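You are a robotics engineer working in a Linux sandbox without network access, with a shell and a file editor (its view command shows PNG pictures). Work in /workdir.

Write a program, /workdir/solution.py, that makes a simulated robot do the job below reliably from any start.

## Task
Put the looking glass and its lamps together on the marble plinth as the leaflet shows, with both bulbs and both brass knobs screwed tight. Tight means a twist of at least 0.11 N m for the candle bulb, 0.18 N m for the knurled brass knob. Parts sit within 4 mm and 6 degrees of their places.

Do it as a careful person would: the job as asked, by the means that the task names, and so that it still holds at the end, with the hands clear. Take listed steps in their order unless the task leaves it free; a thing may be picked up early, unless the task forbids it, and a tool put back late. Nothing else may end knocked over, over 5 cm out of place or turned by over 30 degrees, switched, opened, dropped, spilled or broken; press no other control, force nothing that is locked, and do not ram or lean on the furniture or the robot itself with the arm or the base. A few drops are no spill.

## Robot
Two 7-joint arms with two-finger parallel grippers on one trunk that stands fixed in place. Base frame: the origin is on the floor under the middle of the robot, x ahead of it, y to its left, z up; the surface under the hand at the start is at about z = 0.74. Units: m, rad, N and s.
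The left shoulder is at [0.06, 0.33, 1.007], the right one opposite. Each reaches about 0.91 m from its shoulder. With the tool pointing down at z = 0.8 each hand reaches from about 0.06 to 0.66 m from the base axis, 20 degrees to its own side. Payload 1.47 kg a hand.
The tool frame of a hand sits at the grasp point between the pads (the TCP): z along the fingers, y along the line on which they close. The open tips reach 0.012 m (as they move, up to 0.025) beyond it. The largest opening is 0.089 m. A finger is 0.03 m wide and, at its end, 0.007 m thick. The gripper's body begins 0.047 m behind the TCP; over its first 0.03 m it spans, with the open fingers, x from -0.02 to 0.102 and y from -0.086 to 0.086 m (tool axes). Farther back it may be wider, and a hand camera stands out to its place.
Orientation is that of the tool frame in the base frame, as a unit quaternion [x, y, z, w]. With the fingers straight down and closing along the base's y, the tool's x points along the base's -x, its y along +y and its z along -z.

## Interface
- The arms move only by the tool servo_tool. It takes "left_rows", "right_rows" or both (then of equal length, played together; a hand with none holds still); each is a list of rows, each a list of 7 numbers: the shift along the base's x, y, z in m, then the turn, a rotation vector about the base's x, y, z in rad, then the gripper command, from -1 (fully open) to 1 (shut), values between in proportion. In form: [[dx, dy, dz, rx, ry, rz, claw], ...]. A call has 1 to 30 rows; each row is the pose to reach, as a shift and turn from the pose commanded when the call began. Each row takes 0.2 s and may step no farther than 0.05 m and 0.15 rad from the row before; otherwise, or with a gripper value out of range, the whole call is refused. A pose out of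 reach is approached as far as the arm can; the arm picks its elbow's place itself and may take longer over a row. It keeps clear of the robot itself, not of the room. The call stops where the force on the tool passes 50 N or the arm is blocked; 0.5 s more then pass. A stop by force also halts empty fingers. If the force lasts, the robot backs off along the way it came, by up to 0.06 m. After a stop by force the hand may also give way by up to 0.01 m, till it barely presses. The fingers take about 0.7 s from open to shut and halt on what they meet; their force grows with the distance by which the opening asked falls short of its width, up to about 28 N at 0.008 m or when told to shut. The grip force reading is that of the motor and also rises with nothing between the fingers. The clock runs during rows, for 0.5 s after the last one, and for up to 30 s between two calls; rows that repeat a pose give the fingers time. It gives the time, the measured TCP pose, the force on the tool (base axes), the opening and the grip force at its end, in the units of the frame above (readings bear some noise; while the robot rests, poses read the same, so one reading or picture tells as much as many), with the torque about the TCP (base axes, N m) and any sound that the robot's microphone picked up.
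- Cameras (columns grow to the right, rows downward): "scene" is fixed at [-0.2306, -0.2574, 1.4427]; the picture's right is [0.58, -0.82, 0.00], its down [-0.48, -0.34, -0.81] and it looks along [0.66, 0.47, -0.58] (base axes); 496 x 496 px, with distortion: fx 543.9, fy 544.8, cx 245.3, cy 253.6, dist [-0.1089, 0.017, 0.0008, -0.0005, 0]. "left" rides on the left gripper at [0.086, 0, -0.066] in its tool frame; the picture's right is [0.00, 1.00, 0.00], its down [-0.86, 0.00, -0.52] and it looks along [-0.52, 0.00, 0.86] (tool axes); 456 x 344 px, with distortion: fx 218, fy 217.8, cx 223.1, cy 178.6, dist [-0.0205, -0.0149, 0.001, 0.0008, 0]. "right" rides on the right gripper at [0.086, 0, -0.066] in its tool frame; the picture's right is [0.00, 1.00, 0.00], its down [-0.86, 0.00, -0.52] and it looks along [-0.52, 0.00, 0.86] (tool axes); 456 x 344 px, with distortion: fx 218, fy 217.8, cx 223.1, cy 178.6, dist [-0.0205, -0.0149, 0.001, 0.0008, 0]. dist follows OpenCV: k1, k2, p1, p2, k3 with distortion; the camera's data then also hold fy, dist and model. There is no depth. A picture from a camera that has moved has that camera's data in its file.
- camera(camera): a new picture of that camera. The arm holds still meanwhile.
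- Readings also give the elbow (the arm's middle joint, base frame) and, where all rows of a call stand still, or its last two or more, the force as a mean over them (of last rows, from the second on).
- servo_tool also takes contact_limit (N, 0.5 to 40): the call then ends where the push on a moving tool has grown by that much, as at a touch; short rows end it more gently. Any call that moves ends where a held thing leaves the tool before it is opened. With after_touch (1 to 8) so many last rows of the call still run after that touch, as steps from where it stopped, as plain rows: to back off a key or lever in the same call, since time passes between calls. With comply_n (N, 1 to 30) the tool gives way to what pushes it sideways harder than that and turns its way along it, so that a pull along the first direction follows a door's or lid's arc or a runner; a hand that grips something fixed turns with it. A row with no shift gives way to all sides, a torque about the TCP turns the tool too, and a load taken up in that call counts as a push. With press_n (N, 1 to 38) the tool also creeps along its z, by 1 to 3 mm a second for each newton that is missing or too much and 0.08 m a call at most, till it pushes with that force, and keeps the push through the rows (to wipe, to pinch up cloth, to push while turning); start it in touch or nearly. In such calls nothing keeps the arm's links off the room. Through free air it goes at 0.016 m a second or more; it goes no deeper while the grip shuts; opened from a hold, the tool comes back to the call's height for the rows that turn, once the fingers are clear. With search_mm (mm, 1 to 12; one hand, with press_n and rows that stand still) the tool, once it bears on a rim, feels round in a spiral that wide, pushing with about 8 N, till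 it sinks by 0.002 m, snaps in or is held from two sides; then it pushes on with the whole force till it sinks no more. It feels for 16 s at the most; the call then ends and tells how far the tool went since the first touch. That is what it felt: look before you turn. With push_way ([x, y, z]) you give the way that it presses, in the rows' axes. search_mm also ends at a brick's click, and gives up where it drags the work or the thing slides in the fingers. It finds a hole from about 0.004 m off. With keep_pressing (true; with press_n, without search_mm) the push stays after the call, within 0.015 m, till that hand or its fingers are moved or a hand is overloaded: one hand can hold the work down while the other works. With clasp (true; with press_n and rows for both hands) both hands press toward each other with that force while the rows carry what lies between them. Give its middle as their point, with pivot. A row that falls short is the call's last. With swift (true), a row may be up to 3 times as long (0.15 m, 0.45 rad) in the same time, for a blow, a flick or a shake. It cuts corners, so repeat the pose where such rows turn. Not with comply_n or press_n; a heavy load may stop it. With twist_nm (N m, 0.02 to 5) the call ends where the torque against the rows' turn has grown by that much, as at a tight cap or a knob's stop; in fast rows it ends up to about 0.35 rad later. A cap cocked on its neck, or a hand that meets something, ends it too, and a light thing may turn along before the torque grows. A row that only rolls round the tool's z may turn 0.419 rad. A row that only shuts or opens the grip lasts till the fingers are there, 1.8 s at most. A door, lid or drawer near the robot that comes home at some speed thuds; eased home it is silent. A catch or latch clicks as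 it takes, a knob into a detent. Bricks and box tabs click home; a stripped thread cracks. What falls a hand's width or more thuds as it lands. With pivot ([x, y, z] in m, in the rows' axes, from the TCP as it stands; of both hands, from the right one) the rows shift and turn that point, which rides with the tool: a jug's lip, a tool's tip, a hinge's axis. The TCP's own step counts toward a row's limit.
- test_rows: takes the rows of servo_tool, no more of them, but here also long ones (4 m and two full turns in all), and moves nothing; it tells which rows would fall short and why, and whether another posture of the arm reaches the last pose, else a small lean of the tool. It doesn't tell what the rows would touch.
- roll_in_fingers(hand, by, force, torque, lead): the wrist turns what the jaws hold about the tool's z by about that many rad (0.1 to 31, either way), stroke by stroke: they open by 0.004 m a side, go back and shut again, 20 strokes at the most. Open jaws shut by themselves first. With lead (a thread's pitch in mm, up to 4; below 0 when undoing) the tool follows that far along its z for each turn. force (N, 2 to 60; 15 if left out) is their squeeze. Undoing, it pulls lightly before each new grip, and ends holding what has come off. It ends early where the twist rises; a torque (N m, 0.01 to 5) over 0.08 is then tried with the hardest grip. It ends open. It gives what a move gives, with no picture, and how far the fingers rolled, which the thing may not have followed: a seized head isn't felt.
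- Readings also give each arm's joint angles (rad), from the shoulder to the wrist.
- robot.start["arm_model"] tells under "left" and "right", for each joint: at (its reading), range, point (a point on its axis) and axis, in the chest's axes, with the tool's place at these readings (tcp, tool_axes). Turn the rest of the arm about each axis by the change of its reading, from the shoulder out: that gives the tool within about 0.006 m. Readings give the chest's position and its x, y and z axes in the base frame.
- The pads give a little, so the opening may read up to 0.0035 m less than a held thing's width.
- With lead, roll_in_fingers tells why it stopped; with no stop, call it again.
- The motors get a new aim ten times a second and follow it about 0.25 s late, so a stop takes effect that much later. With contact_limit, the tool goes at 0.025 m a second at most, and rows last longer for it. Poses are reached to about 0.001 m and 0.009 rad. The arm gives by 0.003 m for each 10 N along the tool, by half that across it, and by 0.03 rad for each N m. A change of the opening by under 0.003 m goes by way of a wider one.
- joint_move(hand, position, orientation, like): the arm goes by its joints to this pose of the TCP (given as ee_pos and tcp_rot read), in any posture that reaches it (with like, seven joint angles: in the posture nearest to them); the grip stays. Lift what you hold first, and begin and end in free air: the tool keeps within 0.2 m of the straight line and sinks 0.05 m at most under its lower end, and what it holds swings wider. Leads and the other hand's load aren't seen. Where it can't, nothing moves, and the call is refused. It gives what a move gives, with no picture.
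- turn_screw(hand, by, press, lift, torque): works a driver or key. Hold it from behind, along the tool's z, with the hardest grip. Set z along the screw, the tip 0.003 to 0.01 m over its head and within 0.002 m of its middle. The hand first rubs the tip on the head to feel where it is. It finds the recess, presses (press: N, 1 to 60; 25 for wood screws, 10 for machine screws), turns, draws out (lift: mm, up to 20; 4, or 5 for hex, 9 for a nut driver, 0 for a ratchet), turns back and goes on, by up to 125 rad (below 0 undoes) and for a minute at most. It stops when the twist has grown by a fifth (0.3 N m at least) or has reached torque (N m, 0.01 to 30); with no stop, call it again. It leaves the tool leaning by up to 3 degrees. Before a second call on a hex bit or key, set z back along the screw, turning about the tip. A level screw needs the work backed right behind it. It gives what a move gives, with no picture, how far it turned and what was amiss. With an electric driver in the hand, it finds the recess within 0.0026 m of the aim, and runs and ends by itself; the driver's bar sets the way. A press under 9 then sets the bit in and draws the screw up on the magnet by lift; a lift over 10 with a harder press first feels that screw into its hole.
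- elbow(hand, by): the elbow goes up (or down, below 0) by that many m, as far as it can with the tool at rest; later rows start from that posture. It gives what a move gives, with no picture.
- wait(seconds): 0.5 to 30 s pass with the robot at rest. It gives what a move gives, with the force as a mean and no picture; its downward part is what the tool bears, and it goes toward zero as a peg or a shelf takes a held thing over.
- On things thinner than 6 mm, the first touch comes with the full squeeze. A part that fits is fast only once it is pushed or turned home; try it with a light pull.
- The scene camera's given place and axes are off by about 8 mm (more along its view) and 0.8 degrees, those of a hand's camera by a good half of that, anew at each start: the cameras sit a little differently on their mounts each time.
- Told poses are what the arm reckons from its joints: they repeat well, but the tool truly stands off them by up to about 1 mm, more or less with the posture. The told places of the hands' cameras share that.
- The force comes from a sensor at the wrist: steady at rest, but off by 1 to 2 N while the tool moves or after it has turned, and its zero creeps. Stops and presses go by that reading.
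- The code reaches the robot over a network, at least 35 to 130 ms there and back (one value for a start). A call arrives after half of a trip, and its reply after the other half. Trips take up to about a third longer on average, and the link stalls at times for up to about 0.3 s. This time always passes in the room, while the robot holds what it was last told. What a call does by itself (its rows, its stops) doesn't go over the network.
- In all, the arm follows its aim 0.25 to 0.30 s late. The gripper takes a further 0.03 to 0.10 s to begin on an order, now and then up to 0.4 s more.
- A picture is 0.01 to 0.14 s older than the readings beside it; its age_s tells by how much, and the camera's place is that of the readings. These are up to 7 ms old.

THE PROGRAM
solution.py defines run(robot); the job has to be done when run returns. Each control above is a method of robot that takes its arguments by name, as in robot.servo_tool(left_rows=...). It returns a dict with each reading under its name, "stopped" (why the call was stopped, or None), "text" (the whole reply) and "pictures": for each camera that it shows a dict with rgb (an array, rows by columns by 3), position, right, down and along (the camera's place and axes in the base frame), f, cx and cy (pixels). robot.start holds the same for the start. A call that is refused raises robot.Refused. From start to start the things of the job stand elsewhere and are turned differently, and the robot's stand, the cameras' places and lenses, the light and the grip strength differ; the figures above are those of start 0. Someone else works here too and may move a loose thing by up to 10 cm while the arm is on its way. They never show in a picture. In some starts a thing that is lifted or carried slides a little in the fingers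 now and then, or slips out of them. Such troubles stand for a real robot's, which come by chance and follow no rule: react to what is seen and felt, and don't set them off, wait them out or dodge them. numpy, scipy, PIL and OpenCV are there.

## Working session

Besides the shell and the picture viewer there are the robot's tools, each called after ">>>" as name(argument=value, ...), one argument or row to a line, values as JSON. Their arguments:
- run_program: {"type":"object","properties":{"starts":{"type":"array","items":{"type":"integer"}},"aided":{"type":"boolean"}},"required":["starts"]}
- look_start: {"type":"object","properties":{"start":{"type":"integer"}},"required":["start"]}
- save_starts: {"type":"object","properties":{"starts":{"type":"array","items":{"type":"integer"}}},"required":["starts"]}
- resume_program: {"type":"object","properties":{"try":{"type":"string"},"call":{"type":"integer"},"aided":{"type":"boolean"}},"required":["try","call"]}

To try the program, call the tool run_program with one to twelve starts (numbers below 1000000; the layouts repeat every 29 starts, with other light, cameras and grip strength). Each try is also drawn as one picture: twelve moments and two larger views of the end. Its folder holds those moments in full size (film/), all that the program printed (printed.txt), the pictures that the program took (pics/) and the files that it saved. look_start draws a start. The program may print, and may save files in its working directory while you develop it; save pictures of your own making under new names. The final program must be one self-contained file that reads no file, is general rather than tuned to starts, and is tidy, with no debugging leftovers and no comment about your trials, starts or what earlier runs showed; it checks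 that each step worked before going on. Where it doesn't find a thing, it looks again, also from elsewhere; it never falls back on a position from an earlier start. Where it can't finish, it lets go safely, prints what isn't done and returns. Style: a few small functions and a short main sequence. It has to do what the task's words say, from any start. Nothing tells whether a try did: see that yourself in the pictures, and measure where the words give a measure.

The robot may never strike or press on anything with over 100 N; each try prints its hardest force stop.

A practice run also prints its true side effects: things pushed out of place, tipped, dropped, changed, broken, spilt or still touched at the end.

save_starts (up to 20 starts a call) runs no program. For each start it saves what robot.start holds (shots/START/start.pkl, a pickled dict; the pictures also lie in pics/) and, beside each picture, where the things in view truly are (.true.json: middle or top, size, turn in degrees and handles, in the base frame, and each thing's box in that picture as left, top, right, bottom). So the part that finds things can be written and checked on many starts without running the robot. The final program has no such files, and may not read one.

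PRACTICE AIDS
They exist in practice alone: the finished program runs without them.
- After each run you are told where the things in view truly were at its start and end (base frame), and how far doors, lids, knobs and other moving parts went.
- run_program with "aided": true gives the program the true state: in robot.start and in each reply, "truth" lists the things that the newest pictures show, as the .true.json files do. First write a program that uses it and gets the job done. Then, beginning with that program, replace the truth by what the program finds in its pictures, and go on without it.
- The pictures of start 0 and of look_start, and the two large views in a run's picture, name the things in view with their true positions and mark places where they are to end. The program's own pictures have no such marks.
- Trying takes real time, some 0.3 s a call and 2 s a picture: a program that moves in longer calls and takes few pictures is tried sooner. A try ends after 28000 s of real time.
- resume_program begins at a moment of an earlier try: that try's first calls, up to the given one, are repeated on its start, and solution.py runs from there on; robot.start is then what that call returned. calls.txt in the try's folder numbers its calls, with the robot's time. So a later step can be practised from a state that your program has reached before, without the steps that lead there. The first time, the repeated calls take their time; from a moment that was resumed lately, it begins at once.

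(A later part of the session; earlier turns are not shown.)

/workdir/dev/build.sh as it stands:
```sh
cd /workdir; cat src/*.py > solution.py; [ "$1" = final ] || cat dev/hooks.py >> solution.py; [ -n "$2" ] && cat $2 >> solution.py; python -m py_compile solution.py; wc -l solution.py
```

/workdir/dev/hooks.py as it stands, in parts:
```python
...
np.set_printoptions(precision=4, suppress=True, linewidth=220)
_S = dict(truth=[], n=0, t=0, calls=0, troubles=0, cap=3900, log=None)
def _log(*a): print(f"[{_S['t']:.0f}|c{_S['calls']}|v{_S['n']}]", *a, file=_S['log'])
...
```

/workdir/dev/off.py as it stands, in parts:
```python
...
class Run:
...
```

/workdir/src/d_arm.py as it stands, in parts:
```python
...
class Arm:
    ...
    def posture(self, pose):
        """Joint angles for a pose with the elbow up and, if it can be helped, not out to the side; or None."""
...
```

```bash
cd /workdir/dev && sed -i 's/^_S = dict/cv2.setNumThreads(1)\n_S = dict/' hooks.py && sh build.sh
```

```text
1087 solution.py
```

>>> run_program(
  starts=[0,1,3,5,6,10,18,21,25,28],
  aided=true,
)

```text
start 0: the program ran to its end; ended at 7 s after 2 calls; force stops 0; side effects: none; picture: runs/022_start0/film.png
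truly, at the start (base frame, m): frosted lamp shade middle [0.326, 0.123, 0.805], turned -113.0 degrees; grooved post middle [0.375, 0.568, 0.758], turned -90.0 degrees; frosted lamp shade middle [0.413, 0.0, 0.805], turned 95.0 degrees; grooved post middle [0.375, 0.498, 0.758], turned -90.0 degrees; two-sided mirror pane middle [0.535, 0.503, 0.823], turned -90.0 degrees; top rail middle [0.36, 0.276, 0.756], turned 102.0 degrees; candle bulb middle [0.546, 0.178, 0.794], turned 65.0 degrees; knurled brass knob middle [0.391, -0.141, 0.762], turned -78.0 degrees; candle bulb middle [0.269, -0.183, 0.786], turned -145.0 degrees; knurled brass knob middle [0.46, -0.083, 0.762], turned -58.0 degrees; marble plinth middle [0.465, 0.218, 0.778], turned -90.0 degrees; green felt board middle [0.405, 0.218, 0.756], turned -90.0 degrees; looking glass leaflet middle [0.719, 0.194, 0.873], turned -96.0 degrees
truly, at the end (base frame, m): frosted lamp shade middle [0.326, 0.123, 0.805], turned -113.0 degrees; grooved post middle [0.375, 0.568, 0.758], turned -90.0 degrees; frosted lamp shade middle [0.413, 0.0, 0.805], turned 95.0 degrees; grooved post middle [0.375, 0.498, 0.758], turned -90.0 degrees; two-sided mirror pane middle [0.535, 0.503, 0.823], turned -90.0 degrees; top rail middle [0.36, 0.276, 0.756], turned 102.0 degrees; candle bulb middle [0.546, 0.178, 0.794], turned 65.0 degrees; knurled brass knob middle [0.391, -0.141, 0.762], turned -78.0 degrees; candle bulb middle [0.269, -0.183, 0.786], turned -145.0 degrees; knurled brass knob middle [0.46, -0.083, 0.762], turned -58.0 degrees; marble plinth middle [0.465, 0.218, 0.778], turned -90.0 degrees; pink t-shirt middle [0.684, -0.306, 0.781], its own corners (two of the hem, then the upper outer ends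) [[0.765, -0.31, 0.745], [0.679, -0.329, 0.746], [0.663, -0.224, 0.755], [0.742, -0.365, 0.75]], the middle of its top edge [0.589, -0.253, 0.745], 16% lying open; small washing tub middle [0.69, -0.302, 0.785], turned 90.0 degrees; green felt board middle [0.405, 0.218, 0.756], turned -90.0 degrees

start 1: the program ran to its end; ended at 820 s after 412 calls; force stops 0; side effects: vm post1 is still touched; picture: runs/022_start1/film.png
truly, at the start (base frame, m): frosted lamp shade middle [0.3, -0.028, 0.805], turned -118.0 degrees; grooved post middle [0.425, 0.468, 0.758], turned -90.0 degrees; frosted lamp shade middle [0.547, -0.119, 0.805], turned 111.0 degrees; grooved post middle [0.425, 0.398, 0.758], turned -90.0 degrees; two-sided mirror pane middle [0.585, 0.403, 0.823], turned -90.0 degrees; top rail middle [0.374, 0.136, 0.756], turned -139.0 degrees; candle bulb middle [0.411, -0.068, 0.794], turned -88.0 degrees; knurled brass knob middle [0.481, -0.241, 0.762], turned -143.0 degrees; candle bulb middle [0.607, -0.237, 0.794], turned 45.0 degrees; knurled brass knob middle [0.405, -0.344, 0.752], turned -73.0 degrees; marble plinth middle [0.515, 0.118, 0.778], turned -90.0 degrees; green felt board middle [0.455, 0.118, 0.756], turned -90.0 degrees; looking glass leaflet middle [0.766, 0.057, 0.873], turned -94.0 degrees
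truly, at the end (base frame, m): frosted lamp shade middle [0.515, 0.253, 0.838], turned -89.0 degrees; grooved post middle [0.425, 0.468, 0.758], turned -90.0 degrees; frosted lamp shade middle [0.515, -0.017, 0.838], turned 6.0 degrees; grooved post middle [0.448, 0.5, 1.012], turned 0.0 degrees; top rail middle [0.374, 0.136, 0.756], turned -139.0 degrees; candle bulb middle [0.515, -0.016, 0.837], turned -51.0 degrees; knurled brass knob middle [0.481, -0.241, 0.762], turned -143.0 degrees; candle bulb middle [0.515, 0.252, 0.837], turned 39.0 degrees; knurled brass knob middle [0.405, -0.344, 0.752], turned -73.0 degrees; pink t-shirt middle [0.734, -0.406, 0.781], its own corners (two of the hem, then the upper outer ends) [[0.815, -0.409, 0.745], [0.729, -0.429, 0.746], [0.714, -0.324, 0.755], [0.792, -0.465, 0.75]], the middle of its top edge [0.639, -0.352, 0.745], 16% lying open; small washing tub middle [0.74, -0.402, 0.785], turned 90.0 degrees
truly, parts that move: pedal bin lid turns from 0 (shut) to 94 (open) degrees: -0 at the start, -0 to -0 on the way, -0 at the end

start 3: the program crashed; ended at 976 s after 532 calls; force stops 0; side effects: none; picture: runs/022_start3/film.png
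truly, at the start (base frame, m): frosted lamp shade middle [0.514, -0.304, 0.766], turned 172.0 degrees; grooved post middle [0.525, 0.518, 0.758], turned -90.0 degrees; frosted lamp shade middle [0.621, -0.113, 0.805], turned -117.0 degrees; grooved post middle [0.525, 0.448, 0.758], turned -90.0 degrees; two-sided mirror pane middle [0.685, 0.453, 0.823], turned -90.0 degrees; top rail middle [0.461, 0.16, 0.756], turned -35.0 degrees; candle bulb middle [0.695, 0.153, 0.794], turned -107.0 degrees; knurled brass knob middle [0.492, 0.026, 0.762], turned -132.0 degrees; candle bulb middle [0.743, -0.106, 0.758], turned -78.0 degrees; knurled brass knob middle [0.504, -0.111, 0.762], turned 154.0 degrees; green felt board middle [0.555, 0.168, 0.756], turned -90.0 degrees; marble plinth middle [0.615, 0.168, 0.778], turned -90.0 degrees
truly, at the end (base frame, m): frosted lamp shade middle [0.441, 0.08, 0.805], turned -101.0 degrees; grooved post middle [0.525, 0.518, 0.758], turned -90.0 degrees; frosted lamp shade middle [0.616, 0.034, 0.838], turned -153.0 degrees; grooved post middle [0.525, 0.448, 0.758], turned -90.0 degrees; two-sided mirror pane middle [0.685, 0.453, 0.823], turned -90.0 degrees; top rail middle [0.461, 0.16, 0.756], turned -35.0 degrees; candle bulb middle [0.615, 0.034, 0.837], turned 50.0 degrees; knurled brass knob middle [0.492, 0.026, 0.762], turned -132.0 degrees; candle bulb middle [0.614, 0.302, 0.837], turned -124.0 degrees; knurled brass knob middle [0.504, -0.111, 0.762], turned 154.0 degrees; green felt board middle [0.555, 0.168, 0.756], turned -90.0 degrees; marble plinth middle [0.615, 0.168, 0.778], turned -90.0 degrees
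Traceback (most recent call last):
  File "solution.py", line 1084, in run
    try: _run(_Robot(robot))
         ~~~~^^^^^^^^^^^^^^^
  File "solution.py", line 1015, in run
    arm.park()
    ~~~~~~~~^^
  File "solution.py", line 567, in park
    self.travel(rest)
    ~~~~~~~~~~~^^^^^^
  File "solution.py", line 552, in travel
    self.glide(*self.climb(self.aim, height))
                ~~~~~~~~~~^^^^^^^^^^^^^^^^^^
  File "solution.py", line 539, in climb
    raise Trouble("the way up is out of reach")
<run_path>.Trouble: the way up is out of reach

start 5: the program ran to its end; ended at 1212 s after 634 calls; force stops 0; side effects: none; picture: runs/022_start5/film.png
truly, at the start (base frame, m): frosted lamp shade middle [0.543, -0.122, 0.805], turned 165.0 degrees; grooved post middle [0.425, 0.518, 0.758], turned -90.0 degrees; frosted lamp shade middle [0.377, 0.066, 0.805], turned -56.0 degrees; grooved post middle [0.425, 0.448, 0.758], turned -90.0 degrees; two-sided mirror pane middle [0.585, 0.453, 0.823], turned -90.0 degrees; top rail middle [0.341, 0.335, 0.756], turned 4.0 degrees; candle bulb middle [0.48, -0.267, 0.757], turned 28.0 degrees; knurled brass knob middle [0.463, 0.379, 0.762], turned 36.0 degrees; candle bulb middle [0.281, 0.032, 0.786], turned -73.0 degrees; knurled brass knob middle [0.302, 0.192, 0.762], turned 6.0 degrees; marble plinth middle [0.515, 0.168, 0.778], turned -90.0 degrees; green felt board middle [0.455, 0.168, 0.756], turned -90.0 degrees; looking glass leaflet middle [0.748, 0.056, 0.873], turned -87.0 degrees
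truly, at the end (base frame, m): frosted lamp shade middle [0.515, 0.034, 0.838], turned 94.0 degrees; grooved post middle [0.47, -0.228, 0.758], turned -92.0 degrees; top rail middle [0.341, 0.335, 0.756], turned 4.0 degrees; knurled brass knob middle [0.351, 0.06, 0.762], turned -10.0 degrees; knurled brass knob middle [0.302, 0.192, 0.762], turned 6.0 degrees; pink t-shirt middle [0.734, -0.356, 0.781], its own corners (two of the hem, then the upper outer ends) [[0.815, -0.359, 0.745], [0.729, -0.379, 0.746], [0.714, -0.274, 0.755], [0.792, -0.415, 0.75]], the middle of its top edge [0.639, -0.302, 0.745], 16% lying open
truly, parts that move: pedal bin lid turns from 0 (shut) to 94 (open) degrees: -0 at the start, -0 to -0 on the way, -0 at the end

start 6: the program crashed; ended at 1659 s after 952 calls; force stops 0; side effects: none; picture: runs/022_start6/film.png
truly, at the start (base frame, m): frosted lamp shade middle [0.264, 0.027, 0.805], turned -49.0 degrees; grooved post middle [0.375, 0.568, 0.758], turned -90.0 degrees; frosted lamp shade middle [0.409, -0.272, 0.766], turned 9.0 degrees; grooved post middle [0.375, 0.498, 0.758], turned -90.0 degrees; two-sided mirror pane middle [0.535, 0.503, 0.823], turned -90.0 degrees; top rail middle [0.254, 0.212, 0.756], turned 77.0 degrees; candle bulb middle [0.32, -0.198, 0.756], turned 17.0 degrees; knurled brass knob middle [0.446, 0.429, 0.762], turned 18.0 degrees; candle bulb middle [0.464, -0.027, 0.794], turned -133.0 degrees; knurled brass knob middle [0.624, 0.213, 0.755], turned 71.0 degrees; marble plinth middle [0.465, 0.218, 0.778], turned -90.0 degrees; green felt board middle [0.405, 0.218, 0.756], turned -90.0 degrees; pink t-shirt middle [0.684, -0.306, 0.781], its own corners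 (two of the hem, then the upper outer ends) [[0.765, -0.309, 0.745], [0.679, -0.329, 0.746], [0.663, -0.224, 0.755], [0.742, -0.365, 0.75]], the middle of its top edge [0.589, -0.252, 0.745], 16% lying open; small washing tub middle [0.69, -0.302, 0.785], turned 90.0 degrees; looking glass leaflet middle [0.734, 0.22, 0.873], turned -94.0 degrees
truly, at the end (base frame, m): frosted lamp shade middle [0.465, 0.083, 0.838], turned -119.0 degrees; grooved post middle [0.464, 0.292, 0.856], turned -90.0 degrees; frosted lamp shade middle [0.464, 0.353, 0.838], turned -176.0 degrees; grooved post middle [0.465, 0.144, 0.856], turned 90.0 degrees; two-sided mirror pane middle [0.464, 0.218, 0.853], turned 90.0 degrees; top rail middle [0.466, 0.218, 0.938], turned 90.0 degrees; candle bulb middle [0.464, 0.352, 0.837], turned 157.0 degrees; knurled brass knob middle [0.52, -0.101, 0.762], turned -88.0 degrees; candle bulb middle [0.465, 0.084, 0.837], turned -37.0 degrees; knurled brass knob middle [0.387, 0.521, 0.762], turned -75.0 degrees; green felt board middle [0.405, 0.218, 0.756], turned -90.0 degrees; marble plinth middle [0.464, 0.218, 0.778], turned -90.0 degrees; pink t-shirt middle [0.684, -0.306, 0.781], its own corners (two of the hem, then the upper outer ends) [[0.765, -0.309, 0.745], [0.679, -0.329, 0.746], [0.663, -0.224, 0.755], [0.742, -0.365, 0.75]], the middle of its top edge [0.589, -0.252, 0.745], 16% lying open; small washing tub middle [0.69, -0.302, 0.785], turned 90.0 degrees
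truly, parts that move: pedal bin lid turns from 0 (shut) to 94 (open) degrees: -0 at the start, -0 to -0 on the way, -0 at the end
Traceback (most recent call last):
  File "solution.py", line 1084, in run
    try: _run(_Robot(robot))
         ~~~~^^^^^^^^^^^^^^^
  File "solution.py", line 1015, in run
    arm.park()
    ~~~~~~~~^^
  File "solution.py", line 567, in park
    self.travel(rest)
    ~~~~~~~~~~~^^^^^^
  File "solution.py", line 552, in travel
    self.glide(*self.climb(self.aim, height))
                ~~~~~~~~~~^^^^^^^^^^^^^^^^^^
  File "solution.py", line 539, in climb
    raise Trouble("the way up is out of reach")
<run_path>.Trouble: the way up is out of reach

start 10: the program ran to its end; ended at 720 s after 362 calls; force stops 0; side effects: none; picture: runs/022_start10/film.png
truly, at the start (base frame, m): frosted lamp shade middle [0.395, -0.243, 0.805], turned 127.0 degrees; grooved post middle [0.375, 0.468, 0.758], turned -90.0 degrees; frosted lamp shade middle [0.483, -0.154, 0.805], turned 52.0 degrees; grooved post middle [0.375, 0.398, 0.758], turned -90.0 degrees; two-sided mirror pane middle [0.535, 0.403, 0.823], turned -90.0 degrees; top rail middle [0.393, 0.265, 0.756], turned 90.0 degrees; candle bulb middle [0.532, -0.247, 0.794], turned 92.0 degrees; knurled brass knob middle [0.273, 0.045, 0.762], turned -100.0 degrees; candle bulb middle [0.305, -0.26, 0.794], turned -158.0 degrees; knurled brass knob middle [0.517, -0.083, 0.762], turned 41.0 degrees; marble plinth middle [0.465, 0.118, 0.778], turned -90.0 degrees; green felt board middle [0.405, 0.118, 0.756], turned -90.0 degrees; looking glass leaflet middle [0.724, 0.085, 0.873], turned -96.0 degrees; pink t-shirt middle [0.684, -0.406, 0.781], its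 own corners (two of the hem, then the upper outer ends) [[0.765, -0.409, 0.745], [0.679, -0.429, 0.746], [0.664, -0.324, 0.755], [0.742, -0.465, 0.75]], the middle of its top edge [0.589, -0.352, 0.745], 16% lying open; small washing tub middle [0.69, -0.402, 0.785], turned 90.0 degrees
truly, at the end (base frame, m): frosted lamp shade middle [0.395, -0.243, 0.805], turned 127.0 degrees; grooved post middle [0.375, 0.468, 0.758], turned -90.0 degrees; frosted lamp shade middle [0.483, -0.154, 0.805], turned 52.0 degrees; grooved post middle [0.375, 0.398, 0.758], turned -90.0 degrees; two-sided mirror pane middle [0.535, 0.403, 0.823], turned -90.0 degrees; top rail middle [0.393, 0.265, 0.756], turned 90.0 degrees; candle bulb middle [0.465, -0.016, 0.837], turned 39.0 degrees; knurled brass knob middle [0.273, 0.045, 0.762], turned -100.0 degrees; candle bulb middle [0.305, -0.26, 0.794], turned -158.0 degrees; knurled brass knob middle [0.517, -0.083, 0.762], turned 41.0 degrees; pink t-shirt middle [0.684, -0.406, 0.781], its own corners (two of the hem, then the upper outer ends) [[0.765, -0.409, 0.745], [0.679, -0.429, 0.746], [0.664, -0.324, 0.755], [0.742, -0.465, 0.75]], the middle of its top edge [0.589, -0.352, 0.745], 16% lying open; small washing tub middle [0.69, -0.402, 0.785], turned 90.0 degrees

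start 18: the program crashed; ended at 782 s after 395 calls; force stops 0; side effects: none; picture: runs/022_start18/film.png
truly, at the start (base frame, m): frosted lamp shade middle [0.388, -0.044, 0.805], turned 7.0 degrees; grooved post middle [0.375, 0.518, 0.758], turned -90.0 degrees; frosted lamp shade middle [0.552, 0.045, 0.805], turned 176.0 degrees; grooved post middle [0.375, 0.448, 0.758], turned -90.0 degrees; two-sided mirror pane middle [0.535, 0.453, 0.823], turned -90.0 degrees; top rail middle [0.355, 0.258, 0.756], turned -70.0 degrees; candle bulb middle [0.558, 0.112, 0.794], turned -9.0 degrees; knurled brass knob middle [0.307, -0.295, 0.752], turned 129.0 degrees; candle bulb middle [0.25, -0.157, 0.794], turned 162.0 degrees; knurled brass knob middle [0.247, 0.254, 0.762], turned 131.0 degrees; marble plinth middle [0.465, 0.168, 0.778], turned -90.0 degrees; looking glass leaflet middle [0.721, 0.059, 0.873], turned -94.0 degrees; green felt board middle [0.405, 0.168, 0.756], turned -90.0 degrees; pink t-shirt middle [0.684, -0.356, 0.781], its own corners (two of the hem, then the upper outer ends) [[0.765, -0.359, 0.745], [0.679, -0.379, 0.746], [0.664, -0.274, 0.755], [0.742, -0.415, 0.75]], the middle of its top edge [0.589, -0.302, 0.745], 16% lying open; small washing tub middle [0.69, -0.352, 0.785], turned 90.0 degrees
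truly, at the end (base frame, m): frosted lamp shade middle [0.465, 0.303, 0.838], turned 173.0 degrees; grooved post middle [0.3, 0.511, 0.848], turned 120.0 degrees; frosted lamp shade middle [0.465, 0.033, 0.838], turned -20.0 degrees; grooved post middle [0.465, 0.095, 0.856], turned 90.0 degrees; two-sided mirror pane middle [0.535, 0.453, 0.823], turned -90.0 degrees; top rail middle [0.355, 0.258, 0.756], turned -70.0 degrees; candle bulb middle [0.465, 0.034, 0.837], turned -93.0 degrees; knurled brass knob middle [0.307, -0.295, 0.752], turned 129.0 degrees; candle bulb middle [0.464, 0.302, 0.837], turned 169.0 degrees; knurled brass knob middle [0.247, 0.254, 0.762], turned 131.0 degrees; green felt board middle [0.405, 0.168, 0.756], turned -90.0 degrees; marble plinth middle [0.465, 0.168, 0.778], turned -90.0 degrees; pink t-shirt middle [0.684, -0.356, 0.781], its own corners (two of the hem, then the upper outer ends) [[0.765, -0.359, 0.745], [0.679, -0.379, 0.746], [0.664, -0.274, 0.755], [0.742, -0.415, 0.75]], the middle of its top edge [0.589, -0.302, 0.745], 16% lying open; small washing tub middle [0.69, -0.352, 0.785], turned 90.0 degrees
truly, parts that move: pedal bin lid turns from 0 (shut) to 94 (open) degrees: -0 at the start, -0 to -0 on the way, -0 at the end
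Traceback (most recent call last):
  File "solution.py", line 1084, in run
    try: _run(_Robot(robot))
         ~~~~^^^^^^^^^^^^^^^
  File "solution.py", line 1015, in run
    arm.park()
    ~~~~~~~~^^
  File "solution.py", line 567, in park
    self.travel(rest)
    ~~~~~~~~~~~^^^^^^
  File "solution.py", line 552, in travel
    self.glide(*self.climb(self.aim, height))
                ~~~~~~~~~~^^^^^^^^^^^^^^^^^^
  File "solution.py", line 539, in climb
    raise Trouble("the way up is out of reach")
<run_path>.Trouble: the way up is out of reach

start 21: the program crashed; ended at 954 s after 505 calls; force stops 0; side effects: none; picture: runs/022_start21/film.png
truly, at the start (base frame, m): frosted lamp shade middle [0.422, -0.21, 0.805], turned -68.0 degrees; grooved post middle [0.425, 0.468, 0.758], turned -90.0 degrees; frosted lamp shade middle [0.565, -0.134, 0.805], turned 81.0 degrees; grooved post middle [0.425, 0.398, 0.758], turned -90.0 degrees; two-sided mirror pane middle [0.585, 0.403, 0.823], turned -90.0 degrees; top rail middle [0.348, 0.301, 0.756], turned -176.0 degrees; candle bulb middle [0.603, 0.037, 0.794], turned -103.0 degrees; knurled brass knob middle [0.312, -0.057, 0.762], turned -31.0 degrees; candle bulb middle [0.657, -0.031, 0.766], turned -152.0 degrees; knurled brass knob middle [0.303, 0.061, 0.762], turned -161.0 degrees; marble plinth middle [0.515, 0.118, 0.778], turned -90.0 degrees; green felt board middle [0.455, 0.118, 0.756], turned -90.0 degrees; looking glass leaflet middle [0.764, 0.125, 0.873], turned -87.0 degrees
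truly, at the end (base frame, m): frosted lamp shade middle [0.515, 0.253, 0.838], turned 52.0 degrees; grooved post middle [0.4, 0.46, 0.848], turned -135.0 degrees; frosted lamp shade middle [0.516, -0.017, 0.838], turned 126.0 degrees; grooved post middle [0.515, 0.045, 0.856], turned 90.0 degrees; two-sided mirror pane middle [0.585, 0.403, 0.823], turned -90.0 degrees; top rail middle [0.348, 0.301, 0.756], turned -176.0 degrees; candle bulb middle [0.515, -0.016, 0.837], turned 84.0 degrees; knurled brass knob middle [0.312, -0.057, 0.762], turned -31.0 degrees; candle bulb middle [0.514, 0.252, 0.837], turned -92.0 degrees; knurled brass knob middle [0.303, 0.061, 0.762], turned -161.0 degrees; green felt board middle [0.455, 0.118, 0.756], turned -90.0 degrees; pink t-shirt middle [0.734, -0.406, 0.781], its own corners (two of the hem, then the upper outer ends) [[0.815, -0.409, 0.745], [0.729, -0.429, 0.746], [0.714, -0.324, 0.755], [0.792, -0.465, 0.75]], the middle of its top edge [0.639, -0.352, 0.745], 16% lying open; marble plinth middle [0.515, 0.118, 0.778], turned -90.0 degrees; small washing tub middle [0.74, -0.402, 0.785], turned 90.0 degrees
truly, parts that move: pedal bin lid turns from 0 (shut) to 94 (open) degrees: -0 at the start, -0 to -0 on the way, -0 at the end
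Traceback (most recent call last):
  File "solution.py", line 1084, in run
    try: _run(_Robot(robot))
         ~~~~^^^^^^^^^^^^^^^
  File "solution.py", line 1015, in run
    arm.park()
    ~~~~~~~~^^
  File "solution.py", line 567, in park
    self.travel(rest)
    ~~~~~~~~~~~^^^^^^
  File "solution.py", line 552, in travel
    self.glide(*self.climb(self.aim, height))
                ~~~~~~~~~~^^^^^^^^^^^^^^^^^^
  File "solution.py", line 539, in climb
    raise Trouble("the way up is out of reach")
<run_path>.Trouble: the way up is out of reach

start 25: the program crashed; ended at 1037 s after 518 calls; force stops 0; side effects: vm post0 is still touched; pressed on valet rail with the arm or base; picture: runs/022_start25/film.png
truly, at the start (base frame, m): frosted lamp shade middle [0.383, -0.019, 0.805], turned 159.0 degrees; grooved post middle [0.425, 0.468, 0.758], turned -90.0 degrees; frosted lamp shade middle [0.505, -0.37, 0.766], turned -2.0 degrees; grooved post middle [0.425, 0.398, 0.758], turned -90.0 degrees; two-sided mirror pane middle [0.585, 0.403, 0.823], turned -90.0 degrees; top rail middle [0.367, 0.115, 0.756], turned 180.0 degrees; candle bulb middle [0.313, -0.212, 0.794], turned 85.0 degrees; knurled brass knob middle [0.419, 0.265, 0.762], turned -1.0 degrees; candle bulb middle [0.428, -0.113, 0.794], turned -74.0 degrees; knurled brass knob middle [0.656, 0.082, 0.754], turned -148.0 degrees; marble plinth middle [0.515, 0.118, 0.778], turned -90.0 degrees; green felt board middle [0.455, 0.118, 0.756], turned -90.0 degrees; looking glass leaflet middle [0.771, 0.02, 0.873], turned -85.0 degrees; pink t-shirt middle [0.734, -0.406, 0.781], its own corners (two of the hem, then the upper outer ends) [[0.815, -0.409, 0.745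], [0.729, -0.429, 0.746], [0.714, -0.324, 0.755], [0.792, -0.465, 0.75]], the middle of its top edge [0.639, -0.352, 0.745], 16% lying open; small washing tub middle [0.74, -0.402, 0.785], turned 90.0 degrees
truly, at the end (base frame, m): frosted lamp shade middle [0.516, -0.016, 0.838], turned -66.0 degrees; grooved post middle [0.406, 0.448, 1.061], turned -162.0 degrees; frosted lamp shade middle [0.515, 0.253, 0.838], turned 56.0 degrees; grooved post middle [0.515, 0.045, 0.856], turned 90.0 degrees; two-sided mirror pane middle [0.585, 0.403, 0.823], turned -90.0 degrees; top rail middle [0.367, 0.115, 0.756], turned 180.0 degrees; candle bulb middle [0.515, 0.252, 0.837], turned 92.0 degrees; knurled brass knob middle [0.35, 0.25, 0.762], turned 150.0 degrees; candle bulb middle [0.515, -0.016, 0.837], turned 126.0 degrees; knurled brass knob middle [0.656, 0.082, 0.754], turned -148.0 degrees; pink t-shirt middle [0.734, -0.406, 0.781], its own corners (two of the hem, then the upper outer ends) [[0.815, -0.409, 0.745], [0.729, -0.429, 0.746], [0.714, -0.324, 0.755], [0.792, -0.465, 0.75]], the middle of its top edge [0.639, -0.352, 0.745], 16% lying open; small washing tub middle [0.74, -0.402, 0.785], turned 90.0 degrees
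truly, parts that move: pedal bin lid turns from 0 (shut) to 94 (open) degrees: -0 at the start, -0 to -0 on the way, -0 at the end
Traceback (most recent call last):
  File "solution.py", line 1084, in run
    try: _run(_Robot(robot))
         ~~~~^^^^^^^^^^^^^^^
  File "solution.py", line 1015, in run
    arm.park()
    ~~~~~~~~^^
  File "solution.py", line 567, in park
    self.travel(rest)
    ~~~~~~~~~~~^^^^^^
  File "solution.py", line 561, in travel
    self.jump(top, joints)
    ~~~~~~~~~^^^^^^^^^^^^^
  File "solution.py", line 524, in jump
    raise Trouble(stopped)
<run_path>.Trouble: stopped (left hand): the arm was blocked (forearm on something outside); the commanded pose is now the measured one

start 28: the program crashed; ended at 0 s after 0 calls; force stops 0; side effects: none; picture: runs/022_start28/film.png
truly, at the start (base frame, m): frosted lamp shade middle [0.409, 0.039, 0.805], turned -168.0 degrees; grooved post middle [0.525, 0.568, 0.758], turned -90.0 degrees; frosted lamp shade middle [0.598, -0.251, 0.797], turned 168.0 degrees; grooved post middle [0.525, 0.498, 0.758], turned -90.0 degrees; two-sided mirror pane middle [0.685, 0.503, 0.823], turned -90.0 degrees; top rail middle [0.446, 0.16, 0.756], turned -1.0 degrees; candle bulb middle [0.587, -0.029, 0.794], turned 152.0 degrees; knurled brass knob middle [0.706, 0.33, 0.762], turned -90.0 degrees; candle bulb middle [0.663, -0.13, 0.794], turned -127.0 degrees; knurled brass knob middle [0.711, 0.256, 0.762], turned 9.0 degrees; marble plinth middle [0.615, 0.218, 0.778], turned -90.0 degrees; green felt board middle [0.555, 0.218, 0.756], turned -90.0 degrees; looking glass leaflet middle [0.884, 0.287, 0.873], turned -86.0 degrees
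truly, at the end (base frame, m): frosted lamp shade middle [0.409, 0.039, 0.805], turned -168.0 degrees; grooved post middle [0.525, 0.568, 0.758], turned -90.0 degrees; frosted lamp shade middle [0.598, -0.251, 0.797], turned 168.0 degrees; grooved post middle [0.525, 0.498, 0.758], turned -90.0 degrees; two-sided mirror pane middle [0.685, 0.503, 0.823], turned -90.0 degrees; top rail middle [0.446, 0.16, 0.756], turned -1.0 degrees; candle bulb middle [0.587, -0.029, 0.794], turned 152.0 degrees; knurled brass knob middle [0.706, 0.33, 0.762], turned -90.0 degrees; candle bulb middle [0.663, -0.13, 0.794], turned -127.0 degrees; knurled brass knob middle [0.711, 0.256, 0.762], turned 9.0 degrees; marble plinth middle [0.615, 0.218, 0.778], turned -90.0 degrees; green felt board middle [0.555, 0.218, 0.756], turned -90.0 degrees; looking glass leaflet middle [0.884, 0.287, 0.873], turned -86.0 degrees
Traceback (most recent call last):
  File "solution.py", line 1084, in run
    try: _run(_Robot(robot))
         ~~~~^^^^^^^^^^^^^^^
  File "solution.py", line 1015, in run
    arm.park()
    ~~~~~~~~^^
  File "solution.py", line 567, in park
    self.travel(rest)
    ~~~~~~~~~~~^^^^^^
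  File "solution.py", line 552, in travel
    self.glide(*self.climb(self.aim, height))
                ~~~~~~~~~~^^^^^^^^^^^^^^^^^^
  File "solution.py", line 539, in climb
    raise Trouble("the way up is out of reach")
<run_path>.Trouble: the way up is out of reach
```

```bash
cd /workdir
for s in 0 1 3 5 6 10 18 21 25; do echo "--- $s"; grep -v "  found" runs/022_start$s/log.txt | grep -B1 "TROUBLE\|heard\|leant\|END" | grep -v "^--\|Trying\|Stopped" | cut -c1-170 | uniq -f1 | head -12; done
```

```text
--- 0
[0|c0|v0] TROUBLE a pose is out of reach
[7|c2|v0] END real 7 cpu 1
--- 1
[674|c328|v80]   plan left pick yaw 0 tilt 15 c 0.6 -> [0.35  0.33  0.748] lean 0 
[701|c338|v82] TROUBLE the post is not where it was seen
[815|c409|v97]   gripped post@[0.3516 0.3301 0.848 ] lean 0.0 ERR [ 0.6 -0.9  0. ] true tilt 0 yaw 89.5/0.0 0.02
[817|c410|v97]     servo_tool left ['the left forearm leant on something, up to 18 N', 'stops so far: 1', 'stopped in row 8 (left hand): the arm was blocked; the commande
[817|c410|v97] TROUBLE stopped in row 8 (left hand): the arm was blocked; the commanded pose is now the measured one
[818|c411|v97]     servo_tool left ['the left forearm leant on something, up to 17 N', 'stops so far: 2', 'stopped in row 1 (left hand): the arm was blocked; the commande
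[818|c411|v97] TROUBLE stopped in row 1 (left hand): the arm was blocked; the commanded pose is now the measured one
[820|c412|v97]     joint_move left ['the left forearm leant on something, up to 25 N', 'stops so far: 2']
[820|c412|v97] END real 1081 cpu 109
--- 3
[811|c424|v97]   hold  shade@[0.6151 0.0307 0.8649] lean 0.1 ERR [ 0.1 -1.3 18.9] true tilt 1 w 0.0532
[811|c424|v97] TROUBLE the shade does not go into its place
[972|c528|v118]   lower -> -1.7 [0.0, -0.3, -0.1]
[976|c532|v118] TROUBLE the way up is out of reach
--- 5
[792|c401|v95]   gripped post@[0.4246 0.4481 0.7584] lean 90.1 ERR [-0.4  0.1  0.4] true tilt 90 yaw -143.2/-90.0 0.0199
[794|c402|v95]     servo_tool left ['heard: thud', 'stopped in row 10 (left hand): the held thing left the tool; the commanded pose is now the measured one']
[794|c402|v95] TROUBLE the post slipped out of the fingers
[812|c417|v99]   plan left pick yaw 180 tilt 30 c 0.6 -> [0.35  0.51  0.748] lean 0 
[841|c425|v100] TROUBLE the hand met something on its way to the post
[860|c440|v104]   plan left pick yaw 0 tilt 15 c 0.5 -> [0.35  0.51  0.748] lean 0 
[887|c448|v105] TROUBLE the hand met something on its way to the post
[908|c463|v109]   plan left pick yaw 0 tilt 30 c 1.5 -> [0.4   0.51  0.748] lean 0 
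[934|c471|v110] TROUBLE the hand met something on its way to the post
[954|c486|v114]   plan left pick yaw -0 tilt 0 c 0.2 -> [0.48  0.45  0.748] lean 0 
[977|c494|v115] TROUBLE the hand met something on its way to the post
[997|c509|v119]   plan left pick yaw -180 tilt 30 c 0.6 -> [0.35  0.51  0.748] lean 0 
--- 6
[802|c422|v97]   hold  shade@[0.4665 0.0801 0.8557] lean 0.3 ERR [0.5 0.1 4.7] true tilt 2 w 0.0527
[802|c422|v97] TROUBLE the shade does not go into its place
[1655|c948|v206]   lower -> 3.7 [-0.2, 0.0, -0.5]
[1659|c952|v206] TROUBLE the way up is out of reach
--- 10
[383|c191|v50]   plan left pick yaw 90 tilt 0 c 18.5 -> [0.3   0.18  0.748] lean 0 
[407|c199|v51] TROUBLE the hand met something on its way to the rail
[427|c214|v55]   plan left pick yaw -89 tilt 0 c 19.0 -> [0.3   0.18  0.748] lean 0 
[450|c222|v56] TROUBLE the hand met something on its way to the rail
[470|c237|v60]   plan left pick yaw 91 tilt 0 c 19.1 -> [0.3   0.18  0.748] lean 0 
[494|c245|v61] TROUBLE the hand met something on its way to the rail
[514|c260|v65]   plan left pick yaw -90 tilt 0 c 18.8 -> [0.3   0.18  0.748] lean 0 
[538|c268|v66] TROUBLE the hand met something on its way to the rail
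[558|c283|v70]   plan left pick yaw 91 tilt 0 c 19.0 -> [0.3   0.18  0.748] lean 0 
[582|c291|v71] TROUBLE the hand met something on its way to the rail
[602|c306|v75]   plan left pick yaw -90 tilt 0 c 18.9 -> [0.3   0.18  0.748] lean 0 
[626|c314|v76] TROUBLE the hand met something on its way to the rail
--- 18
[778|c391|v94]   lower -> 0.1 [0.0, 0.0, 0.2]
[782|c395|v94] TROUBLE the way up is out of reach
--- 21
[861|c451|v106]   gripped post@[0.4255 0.4692 0.7576] lean 90.0 ERR [ 0.5  0.2 -0.4] true tilt 90 yaw -180.0/-90.0 0.02
[867|c453|v106]     joint_move left ['the left forearm leant on something, up to 66 N', 'hardest press of base, trunk or arm so far: 65 N', 'stops so far: 1', 'stopped (l
[867|c453|v106] TROUBLE stopped (left hand): the arm was blocked (forearm on something outside); the commanded pose is now the measured one
[954|c505|v115]     servo_tool left ['hardest press of base, trunk or arm so far: 65 N', 'stops so far: 1']
[954|c505|v115] TROUBLE the way up is out of reach
--- 25
[953|c472|v109]   gripped post@[0.4251 0.4684 0.7575] lean 90.0 ERR [ 0.1  0.4 -0.5] true tilt 90 yaw -0.0/-90.0 0.02
[961|c474|v109]     joint_move left ['the left forearm leant on something, up to 86 N', 'hardest press of base, trunk or arm so far: 85 N', 'stops so far: 1', 'stopped (l
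[961|c474|v109] TROUBLE stopped (left hand): the arm was blocked (forearm on something outside); the commanded pose is now the measured one
[1031|c515|v117]     servo_tool left ['hardest press of base, trunk or arm so far: 85 N', 'stops so far: 1']
[1034|c516|v117]     joint_move left ['the left forearm leant on something, up to 71 N', 'hardest press of base, trunk or arm so far: 85 N', 'stops so far: 2', 'stopped (
[1034|c516|v117] TROUBLE stopped (left hand): the arm was blocked (forearm on something outside); the commanded pose is now the measured one
[1035|c517|v117]     servo_tool left ['the left forearm leant on something, up to 61 N', 'hardest press of base, trunk or arm so far: 85 N', 'stops so far: 3', 'stopped i
[1035|c517|v117] TROUBLE stopped in row 1 (left hand): the arm was blocked (forearm on something outside); the commanded pose is now the measured one
[1037|c518|v117]     joint_move left ['the left forearm leant on something, up to 60 N', 'hardest press of base, trunk or arm so far: 85 N', 'stops so far: 4', 'stopped (
[1037|c518|v117] TROUBLE stopped (left hand): the arm was blocked (forearm on something outside); the commanded pose is now the measured one
```

```bash
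cd /workdir && wc -l src/*.py dev/*.py && ls runs | tail -30
```

```text
  139 src/a_base.py
  159 src/b_see.py
  116 src/c_find.py
  171 src/d_arm.py
  209 src/e_bench.py
  221 src/f_task.py
   35 dev/col.py
   36 dev/collect.py
    9 dev/ed.py
   11 dev/exp_common.py
   72 dev/hooks.py
   16 dev/lay.py
   18 dev/lib0.py
   84 dev/lib1.py
   24 dev/meas.py
   13 dev/mont.py
   65 dev/off.py
   24 dev/survey_main.py
   12 dev/t1.py
   18 dev/t10.py
   10 dev/t11.py
   11 dev/t12.py
    8 dev/t13.py
   13 dev/t14.py
    7 dev/t15.py
   10 dev/t2.py
   20 dev/t3.py
    7 dev/t4.py
    6 dev/t5.py
    8 dev/t6.py
    4 dev/t7.py
    5 dev/t8.py
    5 dev/t9.py
   15 dev/tplan.py
   19 dev/tplan2.py
   92 dev/vis0.py
 1692 total
015_start0
016_start0
017_start0
017_start1
017_start10
017_start11
017_start2
017_start3
017_start4
017_start5
017_start6
017_start7
017_start8
017_start9
018_start3
019_start3
020_start3
021_start0
021_start1
021_start6
022_start0
022_start1
022_start10
022_start18
022_start21
022_start25
022_start28
022_start3
022_start5
022_start6
```

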